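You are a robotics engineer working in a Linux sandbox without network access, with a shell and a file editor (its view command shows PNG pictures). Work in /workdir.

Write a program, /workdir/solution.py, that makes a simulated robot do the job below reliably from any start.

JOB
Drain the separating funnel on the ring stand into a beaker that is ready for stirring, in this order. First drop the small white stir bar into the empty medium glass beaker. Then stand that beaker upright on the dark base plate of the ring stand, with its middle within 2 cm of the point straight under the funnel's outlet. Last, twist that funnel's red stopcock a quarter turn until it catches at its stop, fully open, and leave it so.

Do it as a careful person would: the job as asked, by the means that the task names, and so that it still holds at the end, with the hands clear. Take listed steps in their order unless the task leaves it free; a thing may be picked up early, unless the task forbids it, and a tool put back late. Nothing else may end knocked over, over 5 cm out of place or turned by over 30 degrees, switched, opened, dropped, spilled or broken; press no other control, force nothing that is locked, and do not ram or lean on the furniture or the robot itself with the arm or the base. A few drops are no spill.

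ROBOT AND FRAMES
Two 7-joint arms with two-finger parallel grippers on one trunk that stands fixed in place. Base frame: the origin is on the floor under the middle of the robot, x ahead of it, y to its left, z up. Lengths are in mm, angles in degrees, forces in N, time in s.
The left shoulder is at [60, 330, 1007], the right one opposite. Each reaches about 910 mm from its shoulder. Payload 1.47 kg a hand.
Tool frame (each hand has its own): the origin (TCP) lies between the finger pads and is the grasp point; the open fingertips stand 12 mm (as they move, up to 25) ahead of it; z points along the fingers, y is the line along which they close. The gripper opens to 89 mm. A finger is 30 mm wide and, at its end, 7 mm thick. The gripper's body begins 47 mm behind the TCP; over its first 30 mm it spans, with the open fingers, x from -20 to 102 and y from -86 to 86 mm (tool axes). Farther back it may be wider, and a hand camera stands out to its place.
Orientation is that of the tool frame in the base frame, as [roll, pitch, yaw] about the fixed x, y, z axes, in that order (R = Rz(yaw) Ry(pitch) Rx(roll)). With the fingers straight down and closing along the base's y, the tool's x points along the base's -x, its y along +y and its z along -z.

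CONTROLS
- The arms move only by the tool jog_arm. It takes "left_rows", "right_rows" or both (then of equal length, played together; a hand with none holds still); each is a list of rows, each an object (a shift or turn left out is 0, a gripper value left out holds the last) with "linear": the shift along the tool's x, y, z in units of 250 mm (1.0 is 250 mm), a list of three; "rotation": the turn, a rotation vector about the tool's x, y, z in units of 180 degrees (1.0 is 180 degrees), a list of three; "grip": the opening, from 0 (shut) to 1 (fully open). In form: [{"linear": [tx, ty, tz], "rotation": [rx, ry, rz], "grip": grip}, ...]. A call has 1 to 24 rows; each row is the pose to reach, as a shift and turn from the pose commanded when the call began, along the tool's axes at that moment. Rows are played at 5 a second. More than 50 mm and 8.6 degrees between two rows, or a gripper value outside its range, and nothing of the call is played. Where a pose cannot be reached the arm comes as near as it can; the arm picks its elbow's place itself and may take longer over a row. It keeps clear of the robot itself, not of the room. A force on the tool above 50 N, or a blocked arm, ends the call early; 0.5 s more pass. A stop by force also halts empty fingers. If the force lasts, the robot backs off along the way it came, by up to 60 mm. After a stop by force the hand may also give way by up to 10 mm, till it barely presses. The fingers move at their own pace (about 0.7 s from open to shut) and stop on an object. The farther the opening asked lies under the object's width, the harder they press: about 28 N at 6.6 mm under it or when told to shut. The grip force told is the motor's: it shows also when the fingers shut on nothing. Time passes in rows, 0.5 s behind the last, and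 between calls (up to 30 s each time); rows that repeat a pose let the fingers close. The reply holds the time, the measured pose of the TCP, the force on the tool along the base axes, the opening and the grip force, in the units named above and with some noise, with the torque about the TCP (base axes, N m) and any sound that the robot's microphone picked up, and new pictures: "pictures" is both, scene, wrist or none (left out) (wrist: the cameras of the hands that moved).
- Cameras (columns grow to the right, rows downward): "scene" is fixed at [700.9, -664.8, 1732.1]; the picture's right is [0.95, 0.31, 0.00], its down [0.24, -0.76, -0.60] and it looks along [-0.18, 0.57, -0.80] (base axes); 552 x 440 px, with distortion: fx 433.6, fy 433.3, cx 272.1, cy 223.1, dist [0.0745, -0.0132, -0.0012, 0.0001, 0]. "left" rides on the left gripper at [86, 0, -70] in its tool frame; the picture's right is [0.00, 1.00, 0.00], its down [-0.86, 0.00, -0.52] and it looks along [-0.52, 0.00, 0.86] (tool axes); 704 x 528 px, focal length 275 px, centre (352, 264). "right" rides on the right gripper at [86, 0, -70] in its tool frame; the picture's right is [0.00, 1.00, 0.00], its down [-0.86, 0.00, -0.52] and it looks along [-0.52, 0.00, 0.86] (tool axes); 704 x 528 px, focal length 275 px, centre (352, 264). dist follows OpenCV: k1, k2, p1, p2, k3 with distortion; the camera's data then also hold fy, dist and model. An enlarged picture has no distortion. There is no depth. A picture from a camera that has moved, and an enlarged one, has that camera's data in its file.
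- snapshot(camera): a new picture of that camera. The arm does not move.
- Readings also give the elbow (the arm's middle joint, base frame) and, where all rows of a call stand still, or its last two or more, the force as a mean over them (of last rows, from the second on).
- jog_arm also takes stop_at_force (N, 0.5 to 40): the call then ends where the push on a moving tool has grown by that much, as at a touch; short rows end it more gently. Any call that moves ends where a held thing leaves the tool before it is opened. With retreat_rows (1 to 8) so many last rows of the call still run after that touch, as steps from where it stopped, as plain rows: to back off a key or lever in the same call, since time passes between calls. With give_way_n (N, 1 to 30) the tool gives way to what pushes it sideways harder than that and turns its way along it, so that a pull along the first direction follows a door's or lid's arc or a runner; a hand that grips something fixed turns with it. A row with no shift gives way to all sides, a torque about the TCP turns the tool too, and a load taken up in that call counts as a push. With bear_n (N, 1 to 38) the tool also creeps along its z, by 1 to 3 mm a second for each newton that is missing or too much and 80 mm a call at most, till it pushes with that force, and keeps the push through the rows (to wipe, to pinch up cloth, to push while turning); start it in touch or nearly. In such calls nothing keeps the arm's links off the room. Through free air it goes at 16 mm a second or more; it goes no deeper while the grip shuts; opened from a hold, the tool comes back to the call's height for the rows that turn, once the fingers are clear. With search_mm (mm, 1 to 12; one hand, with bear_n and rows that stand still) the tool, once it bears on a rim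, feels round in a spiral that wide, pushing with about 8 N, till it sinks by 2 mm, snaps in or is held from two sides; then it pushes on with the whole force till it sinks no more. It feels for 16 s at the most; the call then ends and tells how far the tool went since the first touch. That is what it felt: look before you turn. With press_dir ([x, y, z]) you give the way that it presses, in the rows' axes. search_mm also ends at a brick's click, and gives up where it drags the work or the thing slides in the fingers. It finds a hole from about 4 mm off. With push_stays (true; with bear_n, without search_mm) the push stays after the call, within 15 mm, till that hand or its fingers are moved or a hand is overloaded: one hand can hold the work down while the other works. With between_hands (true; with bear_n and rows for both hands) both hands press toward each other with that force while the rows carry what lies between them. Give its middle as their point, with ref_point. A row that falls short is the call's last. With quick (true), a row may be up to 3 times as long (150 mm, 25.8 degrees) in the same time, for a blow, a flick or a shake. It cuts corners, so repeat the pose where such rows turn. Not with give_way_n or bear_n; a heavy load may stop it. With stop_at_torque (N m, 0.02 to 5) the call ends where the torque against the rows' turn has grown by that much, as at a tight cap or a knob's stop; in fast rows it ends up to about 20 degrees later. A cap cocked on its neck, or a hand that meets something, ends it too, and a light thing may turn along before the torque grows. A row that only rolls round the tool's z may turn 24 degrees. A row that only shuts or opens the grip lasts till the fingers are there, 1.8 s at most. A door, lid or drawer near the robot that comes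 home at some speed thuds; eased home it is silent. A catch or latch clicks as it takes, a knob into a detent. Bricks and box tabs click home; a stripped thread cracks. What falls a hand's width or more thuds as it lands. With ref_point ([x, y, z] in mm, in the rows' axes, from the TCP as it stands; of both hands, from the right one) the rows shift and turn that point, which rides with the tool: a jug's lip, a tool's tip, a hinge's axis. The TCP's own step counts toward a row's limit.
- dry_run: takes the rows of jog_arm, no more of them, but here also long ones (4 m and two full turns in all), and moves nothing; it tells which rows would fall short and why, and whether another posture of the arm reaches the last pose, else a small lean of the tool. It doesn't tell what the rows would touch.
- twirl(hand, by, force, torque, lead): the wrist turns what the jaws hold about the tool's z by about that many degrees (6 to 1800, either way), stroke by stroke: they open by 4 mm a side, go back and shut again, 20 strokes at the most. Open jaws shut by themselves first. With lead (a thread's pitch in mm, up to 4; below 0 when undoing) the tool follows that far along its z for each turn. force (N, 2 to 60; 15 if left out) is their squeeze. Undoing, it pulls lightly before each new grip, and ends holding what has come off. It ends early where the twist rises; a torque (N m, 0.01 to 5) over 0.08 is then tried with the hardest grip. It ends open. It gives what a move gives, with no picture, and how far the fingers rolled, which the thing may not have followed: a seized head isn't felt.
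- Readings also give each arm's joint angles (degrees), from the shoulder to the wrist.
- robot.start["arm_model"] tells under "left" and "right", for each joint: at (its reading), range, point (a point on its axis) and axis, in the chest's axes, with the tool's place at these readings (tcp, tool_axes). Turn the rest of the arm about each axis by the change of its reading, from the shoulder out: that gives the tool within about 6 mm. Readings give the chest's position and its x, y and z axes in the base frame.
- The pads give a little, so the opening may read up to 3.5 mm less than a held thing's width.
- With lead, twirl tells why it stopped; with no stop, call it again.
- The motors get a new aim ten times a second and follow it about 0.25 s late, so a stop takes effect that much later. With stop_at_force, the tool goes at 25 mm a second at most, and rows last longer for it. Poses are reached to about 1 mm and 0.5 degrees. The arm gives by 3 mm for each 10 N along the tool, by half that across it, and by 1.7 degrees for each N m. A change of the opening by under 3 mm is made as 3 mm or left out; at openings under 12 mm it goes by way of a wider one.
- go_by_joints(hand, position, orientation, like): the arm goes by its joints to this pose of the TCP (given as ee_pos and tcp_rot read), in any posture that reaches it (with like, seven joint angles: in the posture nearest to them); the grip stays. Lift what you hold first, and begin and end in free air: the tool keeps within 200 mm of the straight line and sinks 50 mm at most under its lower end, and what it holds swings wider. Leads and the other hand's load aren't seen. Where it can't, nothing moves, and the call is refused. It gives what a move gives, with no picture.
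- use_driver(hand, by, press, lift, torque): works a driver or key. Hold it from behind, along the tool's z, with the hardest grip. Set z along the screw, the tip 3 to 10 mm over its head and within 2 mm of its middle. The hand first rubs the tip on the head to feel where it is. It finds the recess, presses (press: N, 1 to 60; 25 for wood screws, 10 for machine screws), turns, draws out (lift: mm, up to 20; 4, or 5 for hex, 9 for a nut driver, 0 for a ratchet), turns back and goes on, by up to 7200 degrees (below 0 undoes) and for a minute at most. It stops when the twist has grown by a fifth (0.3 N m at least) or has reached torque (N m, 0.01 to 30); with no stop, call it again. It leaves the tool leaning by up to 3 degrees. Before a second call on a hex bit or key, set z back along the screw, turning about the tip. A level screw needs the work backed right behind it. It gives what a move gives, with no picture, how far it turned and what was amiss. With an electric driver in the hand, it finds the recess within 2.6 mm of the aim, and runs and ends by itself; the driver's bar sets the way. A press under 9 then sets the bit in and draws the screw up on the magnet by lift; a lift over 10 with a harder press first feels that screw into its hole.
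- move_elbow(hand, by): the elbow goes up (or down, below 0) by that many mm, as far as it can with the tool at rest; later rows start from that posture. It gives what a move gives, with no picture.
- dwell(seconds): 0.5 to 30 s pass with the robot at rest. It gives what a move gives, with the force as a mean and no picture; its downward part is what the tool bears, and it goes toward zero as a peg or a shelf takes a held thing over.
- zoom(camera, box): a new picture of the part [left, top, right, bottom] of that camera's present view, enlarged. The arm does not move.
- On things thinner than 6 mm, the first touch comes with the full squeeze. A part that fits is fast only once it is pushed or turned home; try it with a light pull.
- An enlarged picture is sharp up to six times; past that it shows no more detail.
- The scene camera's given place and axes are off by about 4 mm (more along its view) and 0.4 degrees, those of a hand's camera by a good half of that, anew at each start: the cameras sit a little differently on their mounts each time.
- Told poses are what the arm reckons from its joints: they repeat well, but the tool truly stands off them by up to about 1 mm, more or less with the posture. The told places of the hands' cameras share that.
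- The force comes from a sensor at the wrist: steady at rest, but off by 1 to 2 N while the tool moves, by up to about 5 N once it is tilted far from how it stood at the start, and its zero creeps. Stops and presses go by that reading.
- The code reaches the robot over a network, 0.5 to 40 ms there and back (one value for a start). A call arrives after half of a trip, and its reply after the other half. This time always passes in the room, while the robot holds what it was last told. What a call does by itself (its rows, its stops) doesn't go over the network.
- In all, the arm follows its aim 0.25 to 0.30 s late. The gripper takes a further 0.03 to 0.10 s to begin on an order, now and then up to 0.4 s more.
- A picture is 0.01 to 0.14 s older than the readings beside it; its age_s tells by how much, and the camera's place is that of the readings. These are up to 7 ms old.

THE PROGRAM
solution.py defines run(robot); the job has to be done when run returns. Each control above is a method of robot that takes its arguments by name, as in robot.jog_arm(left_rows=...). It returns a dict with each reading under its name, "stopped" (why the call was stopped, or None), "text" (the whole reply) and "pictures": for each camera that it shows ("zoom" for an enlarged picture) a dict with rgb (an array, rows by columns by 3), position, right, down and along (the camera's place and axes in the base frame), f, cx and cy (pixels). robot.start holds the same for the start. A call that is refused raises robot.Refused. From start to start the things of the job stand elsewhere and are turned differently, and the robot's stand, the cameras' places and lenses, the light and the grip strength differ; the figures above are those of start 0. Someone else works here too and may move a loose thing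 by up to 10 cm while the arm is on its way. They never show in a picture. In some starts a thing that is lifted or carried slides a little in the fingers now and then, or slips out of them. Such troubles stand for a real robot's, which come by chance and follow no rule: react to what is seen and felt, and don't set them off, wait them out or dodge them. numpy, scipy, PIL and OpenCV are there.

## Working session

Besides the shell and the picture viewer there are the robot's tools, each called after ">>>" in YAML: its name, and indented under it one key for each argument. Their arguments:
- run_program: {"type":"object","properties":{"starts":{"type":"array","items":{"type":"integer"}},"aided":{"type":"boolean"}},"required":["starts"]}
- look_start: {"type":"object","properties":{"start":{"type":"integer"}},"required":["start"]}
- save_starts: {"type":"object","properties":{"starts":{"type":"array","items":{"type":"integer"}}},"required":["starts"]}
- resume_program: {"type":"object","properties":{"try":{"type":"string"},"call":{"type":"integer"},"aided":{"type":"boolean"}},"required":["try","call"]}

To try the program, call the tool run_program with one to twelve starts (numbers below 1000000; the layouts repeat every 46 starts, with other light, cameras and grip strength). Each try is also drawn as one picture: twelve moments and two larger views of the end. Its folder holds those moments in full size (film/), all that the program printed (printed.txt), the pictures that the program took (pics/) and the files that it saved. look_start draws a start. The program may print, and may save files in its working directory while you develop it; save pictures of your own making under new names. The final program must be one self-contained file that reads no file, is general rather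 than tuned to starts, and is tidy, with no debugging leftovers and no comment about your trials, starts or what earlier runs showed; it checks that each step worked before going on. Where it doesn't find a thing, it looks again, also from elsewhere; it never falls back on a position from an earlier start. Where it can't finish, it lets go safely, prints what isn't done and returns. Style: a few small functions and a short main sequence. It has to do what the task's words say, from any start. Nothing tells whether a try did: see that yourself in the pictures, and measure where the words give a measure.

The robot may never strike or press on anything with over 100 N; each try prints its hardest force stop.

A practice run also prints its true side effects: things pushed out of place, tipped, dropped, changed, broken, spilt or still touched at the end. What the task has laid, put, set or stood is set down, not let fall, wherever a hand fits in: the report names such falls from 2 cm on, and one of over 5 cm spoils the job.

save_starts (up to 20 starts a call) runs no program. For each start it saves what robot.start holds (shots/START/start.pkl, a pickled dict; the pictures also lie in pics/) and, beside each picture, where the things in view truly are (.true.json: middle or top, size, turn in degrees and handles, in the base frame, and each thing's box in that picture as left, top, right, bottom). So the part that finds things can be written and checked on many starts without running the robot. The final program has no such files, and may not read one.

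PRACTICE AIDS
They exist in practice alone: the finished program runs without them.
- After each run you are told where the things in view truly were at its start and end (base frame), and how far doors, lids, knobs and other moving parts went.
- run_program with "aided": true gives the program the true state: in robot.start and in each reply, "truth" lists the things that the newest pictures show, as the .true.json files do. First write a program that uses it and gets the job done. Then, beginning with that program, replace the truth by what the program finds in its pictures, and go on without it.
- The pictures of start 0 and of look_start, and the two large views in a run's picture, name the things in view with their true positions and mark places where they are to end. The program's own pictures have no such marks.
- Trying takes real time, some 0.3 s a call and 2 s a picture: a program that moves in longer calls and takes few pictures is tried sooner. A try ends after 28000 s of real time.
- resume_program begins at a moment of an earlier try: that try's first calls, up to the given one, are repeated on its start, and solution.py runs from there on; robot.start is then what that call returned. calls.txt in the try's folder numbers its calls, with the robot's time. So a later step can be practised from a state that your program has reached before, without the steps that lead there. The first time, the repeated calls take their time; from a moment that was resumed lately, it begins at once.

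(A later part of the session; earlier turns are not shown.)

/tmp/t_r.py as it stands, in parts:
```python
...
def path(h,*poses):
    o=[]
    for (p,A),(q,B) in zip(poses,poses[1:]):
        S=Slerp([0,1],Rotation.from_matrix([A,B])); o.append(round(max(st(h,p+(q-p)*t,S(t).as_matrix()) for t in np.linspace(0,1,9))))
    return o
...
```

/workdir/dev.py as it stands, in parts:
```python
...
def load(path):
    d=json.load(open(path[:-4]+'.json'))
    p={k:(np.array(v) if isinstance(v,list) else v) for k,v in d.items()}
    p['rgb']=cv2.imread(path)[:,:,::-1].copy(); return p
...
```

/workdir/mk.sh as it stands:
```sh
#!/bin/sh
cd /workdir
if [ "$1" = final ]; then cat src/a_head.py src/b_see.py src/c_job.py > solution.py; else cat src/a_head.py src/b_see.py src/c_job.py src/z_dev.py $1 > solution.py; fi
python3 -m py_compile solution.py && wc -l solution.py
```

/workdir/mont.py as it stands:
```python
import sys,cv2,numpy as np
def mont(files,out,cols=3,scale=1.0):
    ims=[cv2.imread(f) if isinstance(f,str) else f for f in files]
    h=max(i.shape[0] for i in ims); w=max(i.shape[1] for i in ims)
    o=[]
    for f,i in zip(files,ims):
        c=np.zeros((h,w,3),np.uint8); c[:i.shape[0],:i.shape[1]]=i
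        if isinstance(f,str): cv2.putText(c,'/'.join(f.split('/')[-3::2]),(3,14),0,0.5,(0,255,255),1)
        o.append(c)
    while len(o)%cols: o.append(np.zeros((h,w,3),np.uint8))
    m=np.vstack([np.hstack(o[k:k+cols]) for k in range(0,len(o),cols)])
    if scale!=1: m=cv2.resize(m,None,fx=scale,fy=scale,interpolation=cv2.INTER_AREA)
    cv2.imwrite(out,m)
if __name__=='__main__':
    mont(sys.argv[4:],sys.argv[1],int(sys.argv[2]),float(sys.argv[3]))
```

>>> run_program:
  starts: [112,113,114,115,116,117,118,119,120,121,122,123]

```text
start 112: the program ran to its end; ended at 144 s after 114 calls; force stops 0; side effects: none; picture: runs/018_start112/film.png
truly, at the start (base frame, mm): magnetic stir bar middle [678.0, 228.0, 904.0], turned 4.0 degrees; medium glass beaker middle [631.0, -127.0, 947.0], turned -159.0 degrees; ring stand base top [740.0, 70.0, 912.0], turned -90.0 degrees; ring stand stopcock middle [734.0, 70.0, 1084.0], turned to 0.0 degrees (shut 0.0, open 90.0); separating funnel middle [740.0, 70.0, 1161.0], turned 0.0 degrees
truly, at the end (base frame, mm): magnetic stir bar middle [746.0, 68.0, 920.0], turned -28.0 degrees; medium glass beaker middle [740.0, 69.0, 959.0], turned -149.0 degrees; ring stand base top [740.0, 70.0, 912.0], turned -90.0 degrees; ring stand stopcock middle [734.0, 70.0, 1085.0], turned to 90.0 degrees (shut 0.0, open 90.0); separating funnel middle [740.0, 70.0, 1163.0], turned 0.0 degrees; ring stand middle [770.0, 70.0, 1150.0], turned -90.0 degrees; glass cloth middle [752.0, 398.0, 901.0], its own corners [[621.0, 515.0, 903.0], [633.0, 276.0, 901.0], [875.0, 286.0, 902.0], [863.0, 525.0, 901.0]], 100% lying open; dispenser head middle [790.0, -230.0, 1022.0], turned -90.0 degrees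; dispenser piston middle [830.0, -230.0, 1166.0], slid to -0.0 (shut 0.0, open 30.0); dye bottle middle [830.0, -230.0, 992.0], turned -90.0 degrees
truly, parts that move: ring stand stopcock turns from 0 (shut) to 90 (open) degrees: 0 at the start, 0 to 90 on the way, 90 at the end; dispenser piston slides from 0 (shut) to 30 (open) mm: -0 at the start, -0 to -0 on the way, -0 at the end

start 113: the program ran to its end; ended at 253 s after 238 calls; force stops 0; side effects: none; picture: runs/018_start113/film.png
truly, at the start (base frame, mm): magnetic stir bar middle [750.0, 175.0, 904.0], turned 139.0 degrees; medium glass beaker middle [769.0, -132.0, 947.0], turned 95.0 degrees; ring stand base top [740.0, 20.0, 912.0], turned -90.0 degrees; ring stand stopcock middle [734.0, 20.0, 1084.0], turned to 0.0 degrees (shut 0.0, open 90.0); separating funnel middle [740.0, 20.0, 1161.0], turned 0.0 degrees
truly, at the end (base frame, mm): magnetic stir bar middle [624.0, -107.0, 910.0], turned 161.0 degrees; medium glass beaker middle [616.0, -106.0, 950.0], turned 111.0 degrees; ring stand base top [740.0, 20.0, 912.0], turned -90.0 degrees; ring stand stopcock middle [734.0, 20.0, 1084.0], turned to 0.0 degrees (shut 0.0, open 90.0); separating funnel middle [740.0, 20.0, 1161.0], turned 0.0 degrees; ring stand middle [770.0, 20.0, 1150.0], turned -90.0 degrees; glass cloth middle [752.0, 348.0, 901.0], its own corners [[621.0, 465.0, 903.0], [633.0, 226.0, 901.0], [875.0, 236.0, 902.0], [863.0, 475.0, 901.0]], 100% lying open; dispenser head middle [790.0, -280.0, 1022.0], turned -90.0 degrees; dispenser piston middle [830.0, -280.0, 1166.0], slid to -0.0 (shut 0.0, open 30.0); dye bottle middle [830.0, -280.0, 992.0], turned -90.0 degrees
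truly, parts that move: ring stand stopcock turns from 0 (shut) to 90 (open) degrees: 0 at the start, 0 to 0 on the way, 0 at the end; dispenser piston slides from 0 (shut) to 30 (open) mm: -0 at the start, -0 to -0 on the way, -0 at the end
Not done (the beaker could not be gripped): the beaker is not under the outlet; the stopcock is not open.

start 114: the program ran to its end; ended at 182 s after 136 calls; force stops 0; side effects: none; picture: runs/018_start114/film.png
truly, at the start (base frame, mm): magnetic stir bar middle [661.0, 344.0, 904.0], turned -98.0 degrees; medium glass beaker middle [692.0, -277.0, 947.0], turned 52.0 degrees; ring stand base top [790.0, 20.0, 912.0], turned -90.0 degrees; ring stand stopcock middle [784.0, 20.0, 1084.0], turned to 0.0 degrees (shut 0.0, open 90.0)
truly, at the end (base frame, mm): magnetic stir bar middle [774.0, 14.0, 920.0], turned 94.0 degrees; medium glass beaker middle [787.0, 21.0, 959.0], turned 74.0 degrees; ring stand base top [790.0, 20.0, 912.0], turned -90.0 degrees; ring stand stopcock middle [784.0, 20.0, 1085.0], turned to 90.0 degrees (shut 0.0, open 90.0); separating funnel middle [790.0, 20.0, 1163.0], turned 0.0 degrees; ring stand middle [820.0, 20.0, 1150.0], turned -90.0 degrees; glass cloth middle [802.0, 348.0, 901.0], its own corners [[671.0, 465.0, 903.0], [683.0, 226.0, 901.0], [925.0, 236.0, 902.0], [913.0, 475.0, 901.0]], 100% lying open; dispenser head middle [840.0, -280.0, 1022.0], turned -90.0 degrees; dispenser piston middle [880.0, -280.0, 1166.0], slid to -0.0 (shut 0.0, open 30.0); dye bottle middle [880.0, -280.0, 992.0], turned -90.0 degrees
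truly, parts that move: ring stand stopcock turns from 0 (shut) to 90 (open) degrees: 0 at the start, 0 to 90 on the way, 90 at the end; dispenser piston slides from 0 (shut) to 30 (open) mm: -0 at the start, -0 to -0 on the way, -0 at the end

start 115: the program ran to its end; ended at 191 s after 144 calls; force stops 0; side effects: none; picture: runs/018_start115/film.png
truly, at the start (base frame, mm): magnetic stir bar middle [696.0, 145.0, 904.0], turned 172.0 degrees; medium glass beaker middle [752.0, -191.0, 947.0], turned 105.0 degrees; ring stand base top [740.0, -30.0, 912.0], turned -90.0 degrees; ring stand stopcock middle [734.0, -30.0, 1084.0], turned to 0.0 degrees (shut 0.0, open 90.0)
truly, at the end (base frame, mm): magnetic stir bar middle [742.0, -32.0, 920.0], turned 147.0 degrees; medium glass beaker middle [737.0, -30.0, 959.0], turned 118.0 degrees; ring stand base top [740.0, -30.0, 912.0], turned -90.0 degrees; ring stand stopcock middle [734.0, -30.0, 1085.0], turned to 90.0 degrees (shut 0.0, open 90.0); separating funnel middle [740.0, -30.0, 1163.0], turned 0.0 degrees; ring stand middle [770.0, -30.0, 1150.0], turned -90.0 degrees; glass cloth middle [752.0, 298.0, 901.0], its own corners [[621.0, 415.0, 903.0], [633.0, 176.0, 901.0], [875.0, 186.0, 902.0], [863.0, 425.0, 901.0]], 100% lying open; dispenser head middle [789.0, -330.0, 1022.0], turned -90.0 degrees; dispenser piston middle [830.0, -330.0, 1166.0], slid to -0.0 (shut 0.0, open 30.0); dye bottle middle [830.0, -330.0, 992.0], turned -90.0 degrees
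truly, parts that move: ring stand stopcock turns from 0 (shut) to 90 (open) degrees: 0 at the start, 0 to 90 on the way, 90 at the end; dispenser piston slides from 0 (shut) to 30 (open) mm: -0 at the start, -0 to -0 on the way, -0 at the end

start 116: the program ran to its end; ended at 191 s after 144 calls; force stops 0; side effects: none; picture: runs/018_start116/film.png
truly, at the start (base frame, mm): magnetic stir bar middle [818.0, 204.0, 904.0], turned 161.0 degrees; medium glass beaker middle [624.0, -335.0, 947.0], turned 27.0 degrees; ring stand base top [740.0, 20.0, 912.0], turned -90.0 degrees; ring stand stopcock middle [734.0, 20.0, 1084.0], turned to 0.0 degrees (shut 0.0, open 90.0)
truly, at the end (base frame, mm): magnetic stir bar middle [743.0, 36.0, 920.0], turned -171.0 degrees; medium glass beaker middle [739.0, 18.0, 959.0], turned 55.0 degrees; ring stand base top [740.0, 20.0, 912.0], turned -90.0 degrees; ring stand stopcock middle [734.0, 20.0, 1085.0], turned to 90.0 degrees (shut 0.0, open 90.0); separating funnel middle [740.0, 20.0, 1163.0], turned 0.0 degrees; ring stand middle [770.0, 20.0, 1150.0], turned -90.0 degrees; glass cloth middle [752.0, 348.0, 901.0], its own corners [[621.0, 465.0, 903.0], [633.0, 226.0, 901.0], [875.0, 236.0, 902.0], [863.0, 475.0, 901.0]], 100% lying open; dispenser head middle [789.0, -280.0, 1022.0], turned -90.0 degrees; dispenser piston middle [830.0, -280.0, 1166.0], slid to -0.0 (shut 0.0, open 30.0); dye bottle middle [830.0, -280.0, 992.0], turned -90.0 degrees
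truly, parts that move: ring stand stopcock turns from 0 (shut) to 90 (open) degrees: 0 at the start, 0 to 90 on the way, 90 at the end; dispenser piston slides from 0 (shut) to 30 (open) mm: -0 at the start, -0 to -0 on the way, -0 at the end

start 117: the program ran to its end; ended at 180 s after 136 calls; force stops 0; side effects: none; picture: runs/018_start117/film.png
truly, at the start (base frame, mm): magnetic stir bar middle [653.0, 72.0, 904.0], turned 146.0 degrees; medium glass beaker middle [773.0, -184.0, 947.0], turned 155.0 degrees; ring stand base top [740.0, -30.0, 912.0], turned -90.0 degrees; ring stand stopcock middle [734.0, -30.0, 1084.0], turned to 0.0 degrees (shut 0.0, open 90.0); separating funnel middle [740.0, -30.0, 1161.0], turned 0.0 degrees
truly, at the end (base frame, mm): magnetic stir bar middle [738.0, -20.0, 920.0], turned -94.0 degrees; medium glass beaker middle [737.0, -30.0, 959.0], turned 164.0 degrees; ring stand base top [740.0, -30.0, 912.0], turned -90.0 degrees; ring stand stopcock middle [734.0, -30.0, 1085.0], turned to 90.0 degrees (shut 0.0, open 90.0); separating funnel middle [740.0, -30.0, 1163.0], turned 0.0 degrees; ring stand middle [770.0, -30.0, 1150.0], turned -90.0 degrees; glass cloth middle [752.0, 298.0, 901.0], its own corners [[621.0, 415.0, 903.0], [633.0, 176.0, 901.0], [875.0, 186.0, 902.0], [863.0, 425.0, 901.0]], 100% lying open; dispenser head middle [789.0, -330.0, 1022.0], turned -90.0 degrees; dispenser piston middle [830.0, -330.0, 1166.0], slid to -0.0 (shut 0.0, open 30.0); dye bottle middle [830.0, -330.0, 992.0], turned -90.0 degrees
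truly, parts that move: ring stand stopcock turns from 0 (shut) to 90 (open) degrees: 0 at the start, 0 to 90 on the way, 90 at the end; dispenser piston slides from 0 (shut) to 30 (open) mm: -0 at the start, -0 to -0 on the way, -0 at the end

start 118: the program ran to its end; ended at 207 s after 149 calls; force stops 0; side effects: none; picture: runs/018_start118/film.png
truly, at the start (base frame, mm): magnetic stir bar middle [881.0, 204.0, 904.0], turned 45.0 degrees; medium glass beaker middle [627.0, -76.0, 947.0], turned 87.0 degrees; ring stand base top [740.0, 70.0, 912.0], turned -90.0 degrees; ring stand stopcock middle [734.0, 70.0, 1084.0], turned to 0.0 degrees (shut 0.0, open 90.0); separating funnel middle [740.0, 70.0, 1161.0], turned 0.0 degrees
truly, at the end (base frame, mm): magnetic stir bar middle [746.0, 70.0, 920.0], turned -29.0 degrees; medium glass beaker middle [741.0, 70.0, 959.0], turned 93.0 degrees; ring stand base top [740.0, 70.0, 912.0], turned -90.0 degrees; ring stand stopcock middle [734.0, 70.0, 1085.0], turned to 90.0 degrees (shut 0.0, open 90.0); separating funnel middle [740.0, 70.0, 1163.0], turned 0.0 degrees; ring stand middle [770.0, 70.0, 1150.0], turned -90.0 degrees; glass cloth middle [752.0, 398.0, 901.0], its own corners [[621.0, 515.0, 903.0], [633.0, 276.0, 901.0], [875.0, 286.0, 902.0], [863.0, 525.0, 901.0]], 100% lying open; dispenser head middle [790.0, -230.0, 1022.0], turned -90.0 degrees; dispenser piston middle [830.0, -230.0, 1166.0], slid to -0.0 (shut 0.0, open 30.0); dye bottle middle [830.0, -230.0, 992.0], turned -90.0 degrees
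truly, parts that move: ring stand stopcock turns from 0 (shut) to 90 (open) degrees: 0 at the start, 0 to 90 on the way, 90 at the end; dispenser piston slides from 0 (shut) to 30 (open) mm: -0 at the start, -0 to -0 on the way, -0 at the end

start 119: the program ran to its end; ended at 250 s after 179 calls; force stops 0; side effects: none; picture: runs/018_start119/film.png
truly, at the start (base frame, mm): magnetic stir bar middle [809.0, 133.0, 904.0], turned 87.0 degrees; medium glass beaker middle [771.0, -136.0, 947.0], turned -112.0 degrees; ring stand base top [740.0, 20.0, 912.0], turned -90.0 degrees; ring stand stopcock middle [734.0, 20.0, 1084.0], turned to 0.0 degrees (shut 0.0, open 90.0); separating funnel middle [740.0, 20.0, 1161.0], turned 0.0 degrees
truly, at the end (base frame, mm): magnetic stir bar middle [742.0, 15.0, 920.0], turned 148.0 degrees; medium glass beaker middle [737.0, 21.0, 959.0], turned -102.0 degrees; ring stand base top [740.0, 20.0, 912.0], turned -90.0 degrees; ring stand stopcock middle [734.0, 20.0, 1085.0], turned to 90.0 degrees (shut 0.0, open 90.0); separating funnel middle [740.0, 20.0, 1163.0], turned 0.0 degrees; ring stand middle [770.0, 20.0, 1150.0], turned -90.0 degrees; glass cloth middle [752.0, 348.0, 901.0], its own corners [[621.0, 465.0, 903.0], [633.0, 226.0, 901.0], [875.0, 236.0, 902.0], [863.0, 475.0, 901.0]], 100% lying open; dispenser head middle [790.0, -280.0, 1022.0], turned -90.0 degrees; dispenser piston middle [830.0, -280.0, 1166.0], slid to -0.0 (shut 0.0, open 30.0); dye bottle middle [830.0, -280.0, 992.0], turned -90.0 degrees
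truly, parts that move: ring stand stopcock turns from 0 (shut) to 90 (open) degrees: 0 at the start, 0 to 90 on the way, 90 at the end; dispenser piston slides from 0 (shut) to 30 (open) mm: -0 at the start, -0 to -0 on the way, -0 at the end

start 120: the program ran to its end; ended at 228 s after 172 calls; force stops 0; side effects: none; picture: runs/018_start120/film.png
truly, at the start (base frame, mm): magnetic stir bar middle [606.0, 361.0, 904.0], turned 126.0 degrees; medium glass beaker middle [743.0, -133.0, 947.0], turned -93.0 degrees; ring stand base top [740.0, 20.0, 912.0], turned -90.0 degrees; ring stand stopcock middle [734.0, 20.0, 1084.0], turned to 0.0 degrees (shut 0.0, open 90.0); separating funnel middle [740.0, 20.0, 1161.0], turned 0.0 degrees
truly, at the end (base frame, mm): magnetic stir bar middle [732.0, 24.0, 931.0], turned 131.0 degrees; medium glass beaker middle [739.0, 20.0, 959.0], turned -81.0 degrees; ring stand base top [740.0, 20.0, 912.0], turned -90.0 degrees; ring stand stopcock middle [734.0, 20.0, 1085.0], turned to 90.0 degrees (shut 0.0, open 90.0); separating funnel middle [740.0, 20.0, 1163.0], turned 0.0 degrees; ring stand middle [770.0, 20.0, 1150.0], turned -90.0 degrees; glass cloth middle [752.0, 348.0, 901.0], its own corners [[621.0, 465.0, 903.0], [633.0, 226.0, 901.0], [875.0, 236.0, 902.0], [863.0, 475.0, 901.0]], 100% lying open; dispenser head middle [790.0, -280.0, 1022.0], turned -90.0 degrees; dispenser piston middle [830.0, -280.0, 1166.0], slid to -0.0 (shut 0.0, open 30.0); dye bottle middle [830.0, -280.0, 992.0], turned -90.0 degrees
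truly, parts that move: ring stand stopcock turns from 0 (shut) to 90 (open) degrees: 0 at the start, 0 to 90 on the way, 90 at the end; dispenser piston slides from 0 (shut) to 30 (open) mm: -0 at the start, -0 to -0 on the way, -0 at the end

start 121: the program ran to its end; ended at 151 s after 114 calls; force stops 0; side effects: none; picture: runs/018_start121/film.png
truly, at the start (base frame, mm): magnetic stir bar middle [607.0, 389.0, 904.0], turned -31.0 degrees; medium glass beaker middle [627.0, -128.0, 947.0], turned 10.0 degrees; ring stand base top [740.0, 70.0, 912.0], turned -90.0 degrees; ring stand stopcock middle [734.0, 70.0, 1084.0], turned to 0.0 degrees (shut 0.0, open 90.0); separating funnel middle [740.0, 70.0, 1161.0], turned 0.0 degrees
truly, at the end (base frame, mm): magnetic stir bar middle [729.0, 73.0, 920.0], turned -25.0 degrees; medium glass beaker middle [741.0, 70.0, 959.0], turned 21.0 degrees; ring stand base top [740.0, 70.0, 912.0], turned -90.0 degrees; ring stand stopcock middle [734.0, 70.0, 1085.0], turned to 90.0 degrees (shut 0.0, open 90.0); separating funnel middle [740.0, 70.0, 1163.0], turned 0.0 degrees; ring stand middle [770.0, 70.0, 1150.0], turned -90.0 degrees; glass cloth middle [752.0, 398.0, 901.0], its own corners [[621.0, 515.0, 903.0], [633.0, 276.0, 901.0], [875.0, 286.0, 902.0], [863.0, 525.0, 901.0]], 100% lying open; dispenser head middle [790.0, -230.0, 1022.0], turned -90.0 degrees; dispenser piston middle [830.0, -230.0, 1166.0], slid to -0.0 (shut 0.0, open 30.0); dye bottle middle [830.0, -230.0, 992.0], turned -90.0 degrees
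truly, parts that move: ring stand stopcock turns from 0 (shut) to 90 (open) degrees: 0 at the start, 0 to 90 on the way, 90 at the end; dispenser piston slides from 0 (shut) to 30 (open) mm: -0 at the start, -0 to -0 on the way, -0 at the end

start 122: the program ran to its end; ended at 173 s after 136 calls; force stops 0; side effects: none; picture: runs/018_start122/film.png
truly, at the start (base frame, mm): magnetic stir bar middle [575.0, 52.0, 904.0], turned 109.0 degrees; medium glass beaker middle [696.0, -196.0, 947.0], turned -161.0 degrees; ring stand base top [690.0, -30.0, 912.0], turned -90.0 degrees; ring stand stopcock middle [684.0, -30.0, 1084.0], turned to 0.0 degrees (shut 0.0, open 90.0); separating funnel middle [690.0, -30.0, 1161.0], turned 0.0 degrees
truly, at the end (base frame, mm): magnetic stir bar middle [694.0, -29.0, 920.0], turned 129.0 degrees; medium glass beaker middle [687.0, -30.0, 959.0], turned -150.0 degrees; ring stand base top [690.0, -30.0, 912.0], turned -90.0 degrees; ring stand stopcock middle [684.0, -30.0, 1085.0], turned to 90.0 degrees (shut 0.0, open 90.0); separating funnel middle [690.0, -30.0, 1163.0], turned 0.0 degrees; ring stand middle [720.0, -30.0, 1150.0], turned -90.0 degrees; glass cloth middle [702.0, 298.0, 901.0], its own corners [[571.0, 415.0, 903.0], [583.0, 176.0, 901.0], [825.0, 186.0, 902.0], [813.0, 425.0, 901.0]], 100% lying open; dispenser head middle [739.0, -330.0, 1022.0], turned -90.0 degrees; dispenser piston middle [780.0, -330.0, 1166.0], slid to -0.0 (shut 0.0, open 30.0); dye bottle middle [780.0, -330.0, 992.0], turned -90.0 degrees
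truly, parts that move: ring stand stopcock turns from 0 (shut) to 90 (open) degrees: 0 at the start, 0 to 90 on the way, 90 at the end; dispenser piston slides from 0 (shut) to 30 (open) mm: -0 at the start, -0 to -0 on the way, -0 at the end

start 123: the program ran to its end; ended at 261 s after 198 calls; force stops 0; side effects: none; picture: runs/018_start123/film.png
truly, at the start (base frame, mm): magnetic stir bar middle [631.0, -66.0, 904.0], turned 53.0 degrees; medium glass beaker middle [777.0, -136.0, 947.0], turned -101.0 degrees; ring stand base top [740.0, 20.0, 912.0], turned -90.0 degrees; ring stand stopcock middle [734.0, 20.0, 1084.0], turned to 0.0 degrees (shut 0.0, open 90.0); separating funnel middle [740.0, 20.0, 1161.0], turned 0.0 degrees
truly, at the end (base frame, mm): magnetic stir bar middle [739.0, 21.0, 920.0], turned -29.0 degrees; medium glass beaker middle [736.0, 18.0, 959.0], turned -89.0 degrees; ring stand base top [740.0, 20.0, 912.0], turned -90.0 degrees; ring stand stopcock middle [734.0, 20.0, 1085.0], turned to 90.0 degrees (shut 0.0, open 90.0); separating funnel middle [740.0, 20.0, 1163.0], turned 0.0 degrees; ring stand middle [770.0, 20.0, 1150.0], turned -90.0 degrees; glass cloth middle [752.0, 348.0, 901.0], its own corners [[621.0, 465.0, 903.0], [633.0, 226.0, 901.0], [875.0, 236.0, 902.0], [863.0, 475.0, 901.0]], 100% lying open; dispenser head middle [789.0, -280.0, 1022.0], turned -90.0 degrees; dispenser piston middle [830.0, -280.0, 1166.0], slid to -0.0 (shut 0.0, open 30.0); dye bottle middle [830.0, -280.0, 992.0], turned -90.0 degrees
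truly, parts that move: ring stand stopcock turns from 0 (shut) to 90 (open) degrees: 0 at the start, 0 to 90 on the way, 90 at the end; dispenser piston slides from 0 (shut) to 30 (open) mm: -0 at the start, -0 to -0 on the way, -0 at the end
```

```bash
cd /workdir && ls runs/017_start109 && cat runs/017_start109/printed.txt | head; head -3 runs/017_start109/calls.txt; cat runs/017_start109/pics/$(ls runs/017_start109/pics | grep json | sed -n 8p) | head -c 600
```

```text
calls.txt
film
film.png
pics
printed.txt
solution.py
1 3.4 s go_by_joints
2 5.2 s jog_arm
3 6.2 s dwell
{"position": [595.3, 76.3, 998.1], "right": [0.002, 1.0, -0.0008], "down": [-0.5225, 0.0018, 0.8527], "along": [0.8527, -0.0013, 0.5225], "f": 274.8, "cx": 352.0, "cy": 264.0, "age_s": 0.036}
```

```bash
cd /workdir && ./mk.sh
```

```text
892 solution.py
```

>>> run_program:
  starts: [113]
  aided: true

```text
start 113: the program ran to its end; ended at 193 s after 144 calls; force stops 0; side effects: none; picture: runs/019_start113/film.png
truly, at the start (base frame, mm): magnetic stir bar middle [750.0, 175.0, 904.0], turned 139.0 degrees; medium glass beaker middle [769.0, -132.0, 947.0], turned 95.0 degrees; ring stand base top [740.0, 20.0, 912.0], turned -90.0 degrees; ring stand stopcock middle [734.0, 20.0, 1084.0], turned to 0.0 degrees (shut 0.0, open 90.0); separating funnel middle [740.0, 20.0, 1161.0], turned 0.0 degrees
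truly, at the end (base frame, mm): magnetic stir bar middle [737.0, 21.0, 920.0], turned 147.0 degrees; medium glass beaker middle [738.0, 20.0, 959.0], turned 107.0 degrees; ring stand base top [740.0, 20.0, 912.0], turned -90.0 degrees; ring stand stopcock middle [734.0, 20.0, 1085.0], turned to 90.0 degrees (shut 0.0, open 90.0); separating funnel middle [740.0, 20.0, 1163.0], turned 0.0 degrees; ring stand middle [770.0, 20.0, 1150.0], turned -90.0 degrees; glass cloth middle [752.0, 348.0, 901.0], its own corners [[621.0, 465.0, 903.0], [633.0, 226.0, 901.0], [875.0, 236.0, 902.0], [863.0, 475.0, 901.0]], 100% lying open; dispenser head middle [790.0, -280.0, 1022.0], turned -90.0 degrees; dispenser piston middle [830.0, -280.0, 1166.0], slid to -0.0 (shut 0.0, open 30.0); dye bottle middle [830.0, -280.0, 992.0], turned -90.0 degrees
truly, parts that move: ring stand stopcock turns from 0 (shut) to 90 (open) degrees: 0 at the start, 0 to 90 on the way, 90 at the end; dispenser piston slides from 0 (shut) to 30 (open) mm: -0 at the start, -0 to -0 on the way, -0 at the end
```

View /workdir/runs/018_start113/film.png

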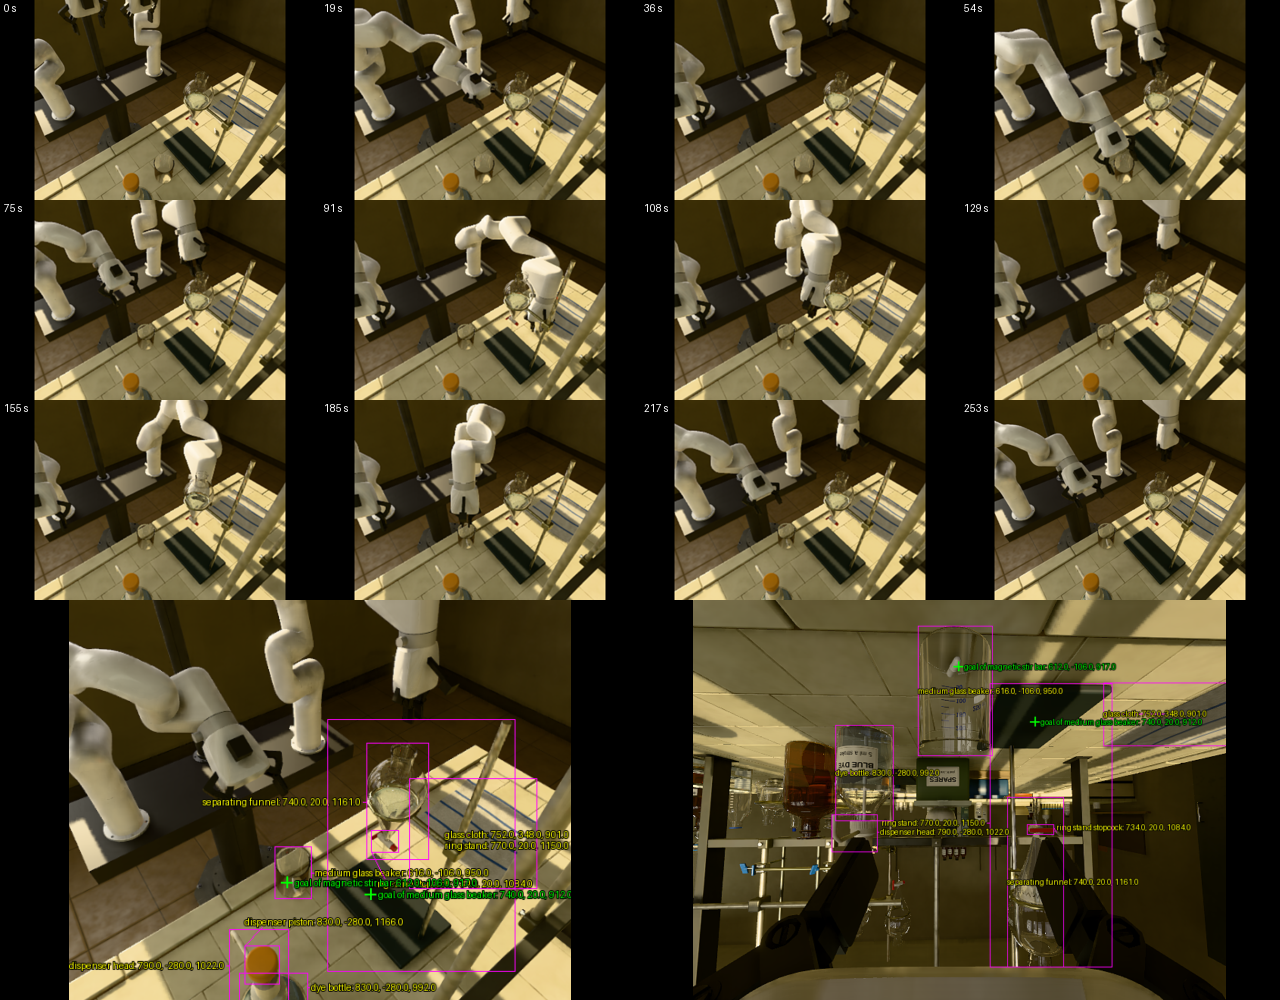

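```bash
cd /workdir && cat > /tmp/cams.py <<'E'
import sys,glob,json,os
r=sys.argv[1]
calls=[l.split() for l in open(f'/workdir/runs/{r}/calls.txt')]
pc=[c for c in calls if c[3] in('snapshot','zoom')]
fs=sorted((f for f in glob.glob(f'/workdir/runs/{r}/pics/*.json') if not os.path.basename(f).startswith('000') and 'true' not in f),key=lambda f:int(os.path.basename(f).split('_')[0]))
o=''
for c,f in zip(pc,fs):
    j=json.load(open(f)); n=os.path.basename(f)[:-5]
    o+=' z' if 'zoom' in n else f"\n#{c[0]} t={c[1]} {n} {[round(v) for v in j['position']]}"
print(o)
E
python3 /tmp/cams.py 018_start113
```

```text
#4 t=6.4 005_right [292, -131, 1268] z
#8 t=9.8 009_right [503, -363, 1194] z
#12 t=13.8 014_right [271, 17, 1267] z
#16 t=16.9 018_right [463, 20, 1193] z
#20 t=19.9 023_right [544, 20, 999] z
#24 t=24.1 028_right [544, 106, 1084] z
#31 t=32.5 036_right [477, -217, 1174] z
#38 t=40.1 044_left [600, 185, 1236] z
#42 t=45.8 049_right [568, -118, 1062] z
#46 t=48.3 054_right [603, -121, 1012] z
#58 t=73.5 069_right [429, -115, 1069] z
#69 t=86.6 083_left [800, 130, 1054] z
#85 t=111.6 103_left [682, -150, 1127] z z z z z z
#104 t=133.4 125_right [477, -216, 1175] z
#111 t=141.6 133_left [600, 185, 1235] z
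#120 t=152.6 143_left [674, 83, 1041] z
#136 t=177.1 162_left [672, -143, 1126] z
#144 t=186.8 171_left [622, -106, 1168]
#149 t=195.8 177_right [421, -115, 1062] z
#153 t=199.1 181_right [468, -112, 1013] z z z z z z
#164 t=205.8 193_right [478, -217, 1174] z
#168 t=209.6 197_right [419, -111, 1062] z
#172 t=212.0 201_right [434, -114, 1061] z
#176 t=215.3 205_right [467, -112, 1014] z z z z z z
#187 t=221.3 217_right [477, -217, 1174] z
#191 t=224.7 221_right [419, -112, 1061] z
#195 t=226.9 225_right [434, -113, 1062] z
#199 t=229.4 230_right [467, -114, 1014] z z z z z z
#210 t=235.4 241_right [478, -217, 1174] z
#214 t=238.9 245_right [419, -112, 1062] z
#218 t=241.1 249_right [432, -114, 1062] z
#222 t=243.6 254_right [467, -114, 1013] z z z z z z
#233 t=249.6 265_right [477, -218, 1174] z
#237 t=253.1 269_right [420, -112, 1062] z
```

```bash
cd /workdir && sed -n 48,60p runs/018_start113/calls.txt; ls runs/018_start113/pics | grep png | sed -n 18,34p | tr '\n' ' '; P=runs/018_start113/pics; python3 mont.py /tmp/m.png 3 0.7 $P/055_zoom.png $P/069_right.png $P/070_zoom.png $P/103_left.png $P/181_right.png $P/182_zoom.png
```

```text
48 53.7 s jog_arm
49 55.5 s jog_arm
50 56.6 s jog_arm
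51 62.7 s jog_arm
52 64.1 s jog_arm
53 65.1 s jog_arm
54 69.0 s jog_arm
55 70.1 s jog_arm
56 72.5 s jog_arm
57 73.5 s dwell
58 73.5 s snapshot
59 73.7 s zoom
60 74.7 s jog_arm
044_left.png 045_zoom.png 049_right.png 050_zoom.png 054_right.png 055_zoom.png 069_right.png 070_zoom.png 083_left.png 084_zoom.png 103_left.png 104_zoom.png 105_zoom.png 106_zoom.png 107_zoom.png 108_zoom.png 109_zoom.png 
```

View /tmp/m.png

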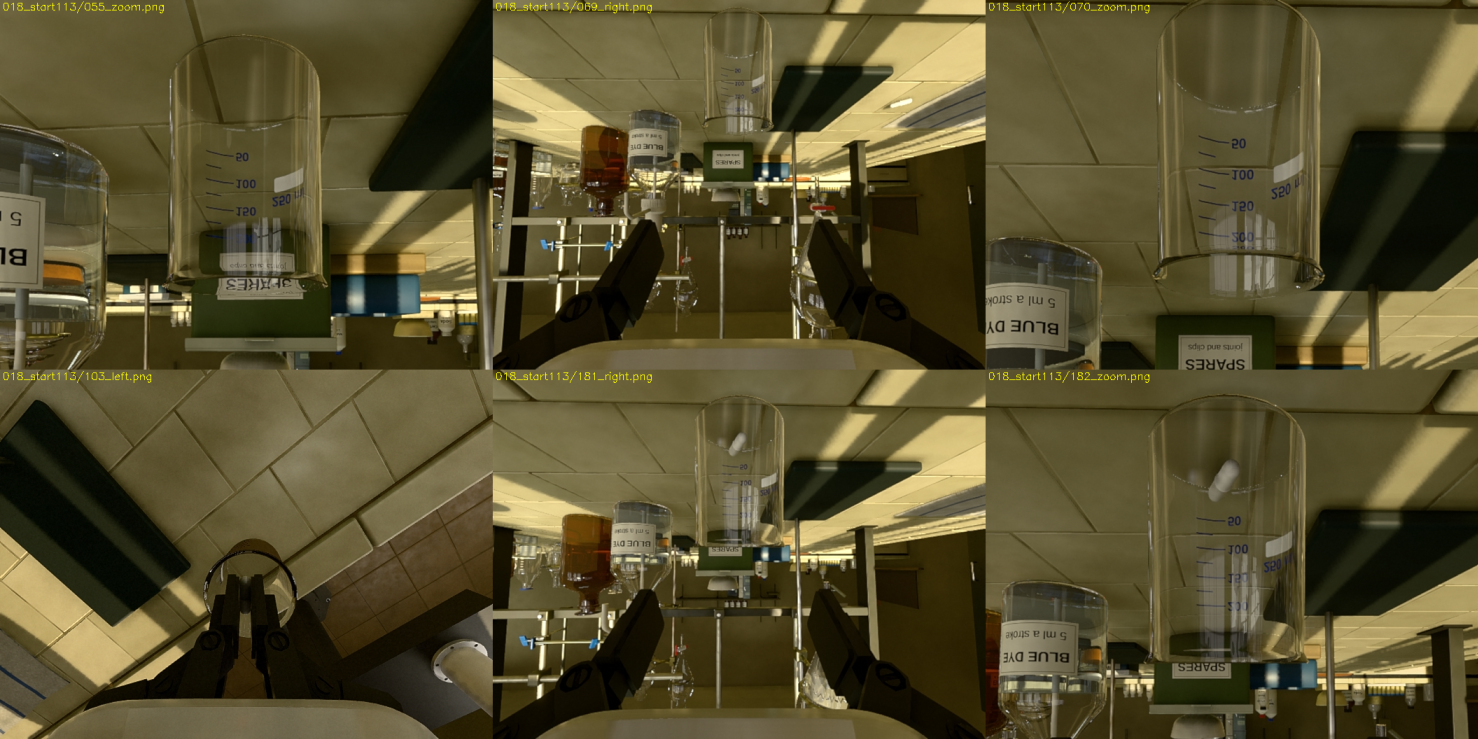

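```bash
cd /workdir && cat > solution.py <<'E'
def run(robot):
    s = robot.start
    print(s.get("right_ee_pos"), s.get("right_tcp_rot"), s.get("right_gripper_width"), s.get("right_finger_force"), s.get("stopped"))
    for cam in ("right",):
        r = robot.snapshot(camera=cam)
        print([{k: t[k] for k in t if k in ("centre", "tilt", "yaw")} for t in r["truth"] if "beaker" in t["name"]])
E
grep -n "" runs/019_start113/log.txt | sed -n 22,42p | cut -c1-190
```

```text
22:  #35 t=37.5 l p=[508.6, 187.4, 1129.4] q=[6, -27, 11, 129, 1, 42, 7] F=[1.1, -0.1, -0.2] w=21.4/0.0  
23:  #36 t=38.7 l p=[570.5, 189.2, 1131.1] q=[5, -15, 11, 120, -1, 41, 6] F=[1.1, -0.1, 0.0] w=21.4/0.1  
24:BAR ([749.3, 175.7, 900.0], 138.0) err ([-0.7, 0.7], -1) [0.89] true [750.0, 175.0, 904.0]
25:MEET [-108.0, -130.0, 0.0] 15 False
26:  #40 t=44.6 r p=[674.9, -126.1, 1092.5] q=[50, 6, -30, 111, -56, 22, -108] F=[0.4, 0.3, -0.1] w=88.8/0.1  
27:BEAKER right [770.8, -132.8, 900.0] err [1.8, -0.8] [0.65, 0.79] true [769.0, -132.0, 947.0] 0
28:  #44 t=47.9 r p=[709.6, -126.6, 1043.2] q=[49, 16, -34, 107, -56, 13, -106] F=[0.5, 0.2, 0.3] w=88.8/0.1  
29:BEAKER right [771.8, -131.8, 900.0] err [2.8, 0.2] [0.54, 0.61] true [769.0, -132.0, 947.0] 0
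30:  #48 t=53.7 r p=[763.4, -132.3, 971.4] q=[42, 32, -34, 98, -54, 4, -102] F=[0.4, 0.4, 0.4] w=88.8/0.0  
31:  #49 t=55.4 r p=[763.4, -132.4, 971.6] q=[42, 32, -34, 98, -54, 4, -102] F=[-0.1, 0.4, 0.5] w=67.3/25.7  
32:  #50 t=56.6 r p=[763.5, -132.0, 997.1] q=[40, 29, -30, 98, -52, 8, -107] F=[0.4, 0.3, -0.8] w=67.3/26.0  
33:  #51 t=62.8 r p=[624.7, -132.9, 997.1] q=[66, 5, -48, 123, -89, 13, -77] F=[0.3, 0.2, -1.3] w=67.3/26.1  
34:  #52 t=64.2 r p=[624.5, -111.6, 998.3] q=[66, 7, -47, 122, -86, 12, -80] F=[0.2, 0.4, -0.9] w=67.3/25.3  
35:  #53 t=65.2 r p=[624.5, -111.8, 997.8] q=[65, 7, -47, 122, -88, 11, -78] F=[0.1, 0.2, -1.2] w=67.3/26.1  
36:  #54 t=70.2 r p=[624.8, -111.6, 971.5] q=[64, 11, -47, 121, -97, 9, -66] F=[0.4, 0.1, -0.1] w=67.3/25.4 stopped in row 23 (right hand): TOUCH 
37:  #55 t=71.2 r p=[624.8, -111.6, 971.5] q=[64, 11, -47, 121, -97, 9, -66] F=[0.2, 0.1, -0.3] w=88.8/0.0  
38:  #56 t=73.7 r p=[534.7, -113.7, 1091.0] q=[70, -24, -36, 134, -78, 38, -96] F=[0.3, 0.4, -0.3] w=88.8/0.0  
39:BEAKER right [630.9, -112.3, 900.0] err [0.9, -1.3] [0.61, 0.7] true [630.0, -111.0, 947.0] 0
40:  #60 t=76.0 r p=[509.0, -114.0, 1091.1] q=[70, -28, -32, 137, -78, 41, -95] F=[0.2, 0.0, -0.3] w=88.8/0.0  
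41:  #61 t=78.3 r p=[509.5, -401.5, 1121.1] q=[56, -49, -43, 133, -62, 62, -125] F=[0.3, 0.1, 0.0] w=88.8/0.0  
42:PLAN [10.0, 157.0, 0.0] 138.0 yaw -42 tilt 8 open 26 True
```

>>> resume_program:
  try: "018_start113"
  call: 49
  aided: true

```text
start 113: the program ran to its end; ended at 55 s after 1 calls; force stops 0; side effects: clean beaker is still touched; picture: runs/020_start113/film.png
truly, at the start (base frame, mm): magnetic stir bar middle [750.0, 175.0, 904.0], turned 139.0 degrees; medium glass beaker middle [769.0, -132.0, 947.0], turned 95.0 degrees; ring stand base top [740.0, 20.0, 912.0], turned -90.0 degrees; ring stand stopcock middle [734.0, 20.0, 1084.0], turned to 0.0 degrees (shut 0.0, open 90.0); separating funnel middle [740.0, 20.0, 1161.0], turned 0.0 degrees
truly, at the end (base frame, mm): magnetic stir bar middle [750.0, 175.0, 904.0], turned 139.0 degrees; medium glass beaker middle [769.0, -131.0, 947.0], turned 95.0 degrees; ring stand base top [740.0, 20.0, 912.0], turned -90.0 degrees; ring stand stopcock middle [734.0, 20.0, 1084.0], turned to 0.0 degrees (shut 0.0, open 90.0); ring stand middle [770.0, 20.0, 1150.0], turned -90.0 degrees; dye bottle middle [830.0, -280.0, 992.0], turned -90.0 degrees; dispenser head middle [790.0, -280.0, 1022.0], turned -90.0 degrees; separating funnel middle [740.0, 20.0, 1161.0], turned 0.0 degrees; dispenser piston middle [830.0, -280.0, 1166.0], slid to -0.0 (shut 0.0, open 30.0); green storage box middle [1055.0, -135.0, 965.0], turned -90.0 degrees; glass cloth middle [752.0, 348.0, 901.0], its own corners [[621.0, 465.0, 903.0], [633.0, 226.0, 901.0], [875.0, 236.0, 902.0], [863.0, 475.0, 901.0]], 100% lying open; amber reagent bottle middle [914.0, -436.0, 1000.0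], turned 110.0 degrees; glass stopper middle [914.0, -436.0, 1099.0], turned 110.0 degrees
truly, parts that move: ring stand stopcock turns from 0 (shut) to 90 (open) degrees: 0 at the start, 0 to 0 on the way, 0 at the end; dispenser piston slides from 0 (shut) to 30 (open) mm: -0 at the start, -0 to -0 on the way, -0 at the end
[763.1, -131.1, 971.6] [180.0, 55.0, 175.2] 66.7 25.5 None
[{'centre': [769.0, -131.0, 947.0], 'yaw': 95.0, 'tilt': 0}]
```

>>> resume_program:
  try: "018_start113"
  call: 53
  aided: true

```text
start 113: the program ran to its end; ended at 65 s after 1 calls; force stops 0; side effects: clean beaker is still touched; picture: runs/021_start113/film.png
truly, at the start (base frame, mm): magnetic stir bar middle [750.0, 175.0, 904.0], turned 139.0 degrees; medium glass beaker middle [769.0, -132.0, 947.0], turned 95.0 degrees; ring stand base top [740.0, 20.0, 912.0], turned -90.0 degrees; ring stand stopcock middle [734.0, 20.0, 1084.0], turned to 0.0 degrees (shut 0.0, open 90.0); separating funnel middle [740.0, 20.0, 1161.0], turned 0.0 degrees
truly, at the end (base frame, mm): magnetic stir bar middle [750.0, 175.0, 904.0], turned 139.0 degrees; medium glass beaker middle [632.0, -111.0, 974.0], turned 104.0 degrees; ring stand base top [740.0, 20.0, 912.0], turned -90.0 degrees; ring stand stopcock middle [734.0, 20.0, 1084.0], turned to 0.0 degrees (shut 0.0, open 90.0); ring stand middle [770.0, 20.0, 1150.0], turned -90.0 degrees; separating funnel middle [740.0, 20.0, 1161.0], turned 0.0 degrees; dye bottle middle [830.0, -280.0, 992.0], turned -90.0 degrees; dispenser head middle [790.0, -280.0, 1022.0], turned -90.0 degrees; dispenser piston middle [830.0, -280.0, 1166.0], slid to -0.0 (shut 0.0, open 30.0); glass cloth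 middle [752.0, 348.0, 901.0], its own corners [[621.0, 465.0, 903.0], [633.0, 226.0, 901.0], [875.0, 236.0, 902.0], [863.0, 475.0, 901.0]], 100% lying open; amber reagent bottle middle [914.0, -436.0, 1000.0], turned 110.0 degrees; glass stopper middle [914.0, -436.0, 1099.0], turned 110.0 degrees
truly, parts that move: ring stand stopcock turns from 0 (shut) to 90 (open) degrees: 0 at the start, 0 to 0 on the way, 0 at the end; dispenser piston slides from 0 (shut) to 30 (open) mm: -0 at the start, -0 to -0 on the way, -0 at the end
[625.6, -111.2, 997.6] [180.0, 54.9, -179.3] 66.0 24.2 None
[{'centre': [632.0, -111.0, 974.0], 'yaw': 104.0, 'tilt': 2}]
```

>>> resume_program:
  try: "018_start113"
  call: 54
  aided: true

```text
start 113: the program ran to its end; ended at 70 s after 1 calls; force stops 0; side effects: clean beaker is still touched; picture: runs/022_start113/film.png
truly, at the start (base frame, mm): magnetic stir bar middle [750.0, 175.0, 904.0], turned 139.0 degrees; medium glass beaker middle [769.0, -132.0, 947.0], turned 95.0 degrees; ring stand base top [740.0, 20.0, 912.0], turned -90.0 degrees; ring stand stopcock middle [734.0, 20.0, 1084.0], turned to 0.0 degrees (shut 0.0, open 90.0); separating funnel middle [740.0, 20.0, 1161.0], turned 0.0 degrees
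truly, at the end (base frame, mm): magnetic stir bar middle [750.0, 175.0, 904.0], turned 139.0 degrees; medium glass beaker middle [632.0, -111.0, 947.0], turned 100.0 degrees; ring stand base top [740.0, 20.0, 912.0], turned -90.0 degrees; ring stand stopcock middle [734.0, 20.0, 1084.0], turned to 0.0 degrees (shut 0.0, open 90.0); ring stand middle [770.0, 20.0, 1150.0], turned -90.0 degrees; separating funnel middle [740.0, 20.0, 1161.0], turned 0.0 degrees; dye bottle middle [830.0, -280.0, 992.0], turned -90.0 degrees; dispenser head middle [790.0, -280.0, 1022.0], turned -90.0 degrees; dispenser piston middle [830.0, -280.0, 1166.0], slid to -0.0 (shut 0.0, open 30.0); glass cloth middle [752.0, 348.0, 901.0], its own corners [[621.0, 465.0, 903.0], [633.0, 226.0, 901.0], [875.0, 236.0, 902.0], [863.0, 475.0, 901.0]], 100% lying open; amber reagent bottle middle [914.0, -436.0, 1000.0], turned 110.0 degrees
truly, parts that move: ring stand stopcock turns from 0 (shut) to 90 (open) degrees: 0 at the start, 0 to 0 on the way, 0 at the end; dispenser piston slides from 0 (shut) to 30 (open) mm: -0 at the start, -0 to -0 on the way, -0 at the end
[626.2, -110.9, 971.3] [179.9, 55.0, -179.4] 66.7 26.6 stopped in row 23 (right hand): the force on the tool changed by as much as was asked; the commanded pose now lies on the row's line, as far along as the tool got
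[{'centre': [632.0, -111.0, 947.0], 'yaw': 100.0, 'tilt': 0}]
```

>>> resume_program:
  try: "018_start113"
  call: 57
  aided: true

```text
start 113: the program ran to its end; ended at 75 s after 1 calls; force stops 0; side effects: none; picture: runs/023_start113/film.png
truly, at the start (base frame, mm): magnetic stir bar middle [750.0, 175.0, 904.0], turned 139.0 degrees; medium glass beaker middle [769.0, -132.0, 947.0], turned 95.0 degrees; ring stand base top [740.0, 20.0, 912.0], turned -90.0 degrees; ring stand stopcock middle [734.0, 20.0, 1084.0], turned to 0.0 degrees (shut 0.0, open 90.0); separating funnel middle [740.0, 20.0, 1161.0], turned 0.0 degrees
truly, at the end (base frame, mm): magnetic stir bar middle [750.0, 175.0, 904.0], turned 139.0 degrees; medium glass beaker middle [632.0, -111.0, 947.0], turned 100.0 degrees; ring stand base top [740.0, 20.0, 912.0], turned -90.0 degrees; ring stand stopcock middle [734.0, 20.0, 1084.0], turned to 0.0 degrees (shut 0.0, open 90.0); separating funnel middle [740.0, 20.0, 1161.0], turned 0.0 degrees; ring stand middle [770.0, 20.0, 1150.0], turned -90.0 degrees; glass cloth middle [752.0, 348.0, 901.0], its own corners [[621.0, 465.0, 903.0], [633.0, 226.0, 901.0], [875.0, 236.0, 902.0], [863.0, 475.0, 901.0]], 100% lying open; dispenser head middle [790.0, -280.0, 1022.0], turned -90.0 degrees; dispenser piston middle [830.0, -280.0, 1166.0], slid to -0.0 (shut 0.0, open 30.0); dye bottle middle [830.0, -280.0, 992.0], turned -90.0 degrees
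truly, parts that move: ring stand stopcock turns from 0 (shut) to 90 (open) degrees: 0 at the start, 0 to 0 on the way, 0 at the end; dispenser piston slides from 0 (shut) to 30 (open) mm: -0 at the start, -0 to -0 on the way, -0 at the end
[535.7, -112.4, 1091.4] [179.9, 55.0, -179.3] 88.8 0.1 None
[{'centre': [632.0, -111.0, 947.0], 'yaw': 100.0, 'tilt': 0}]
```

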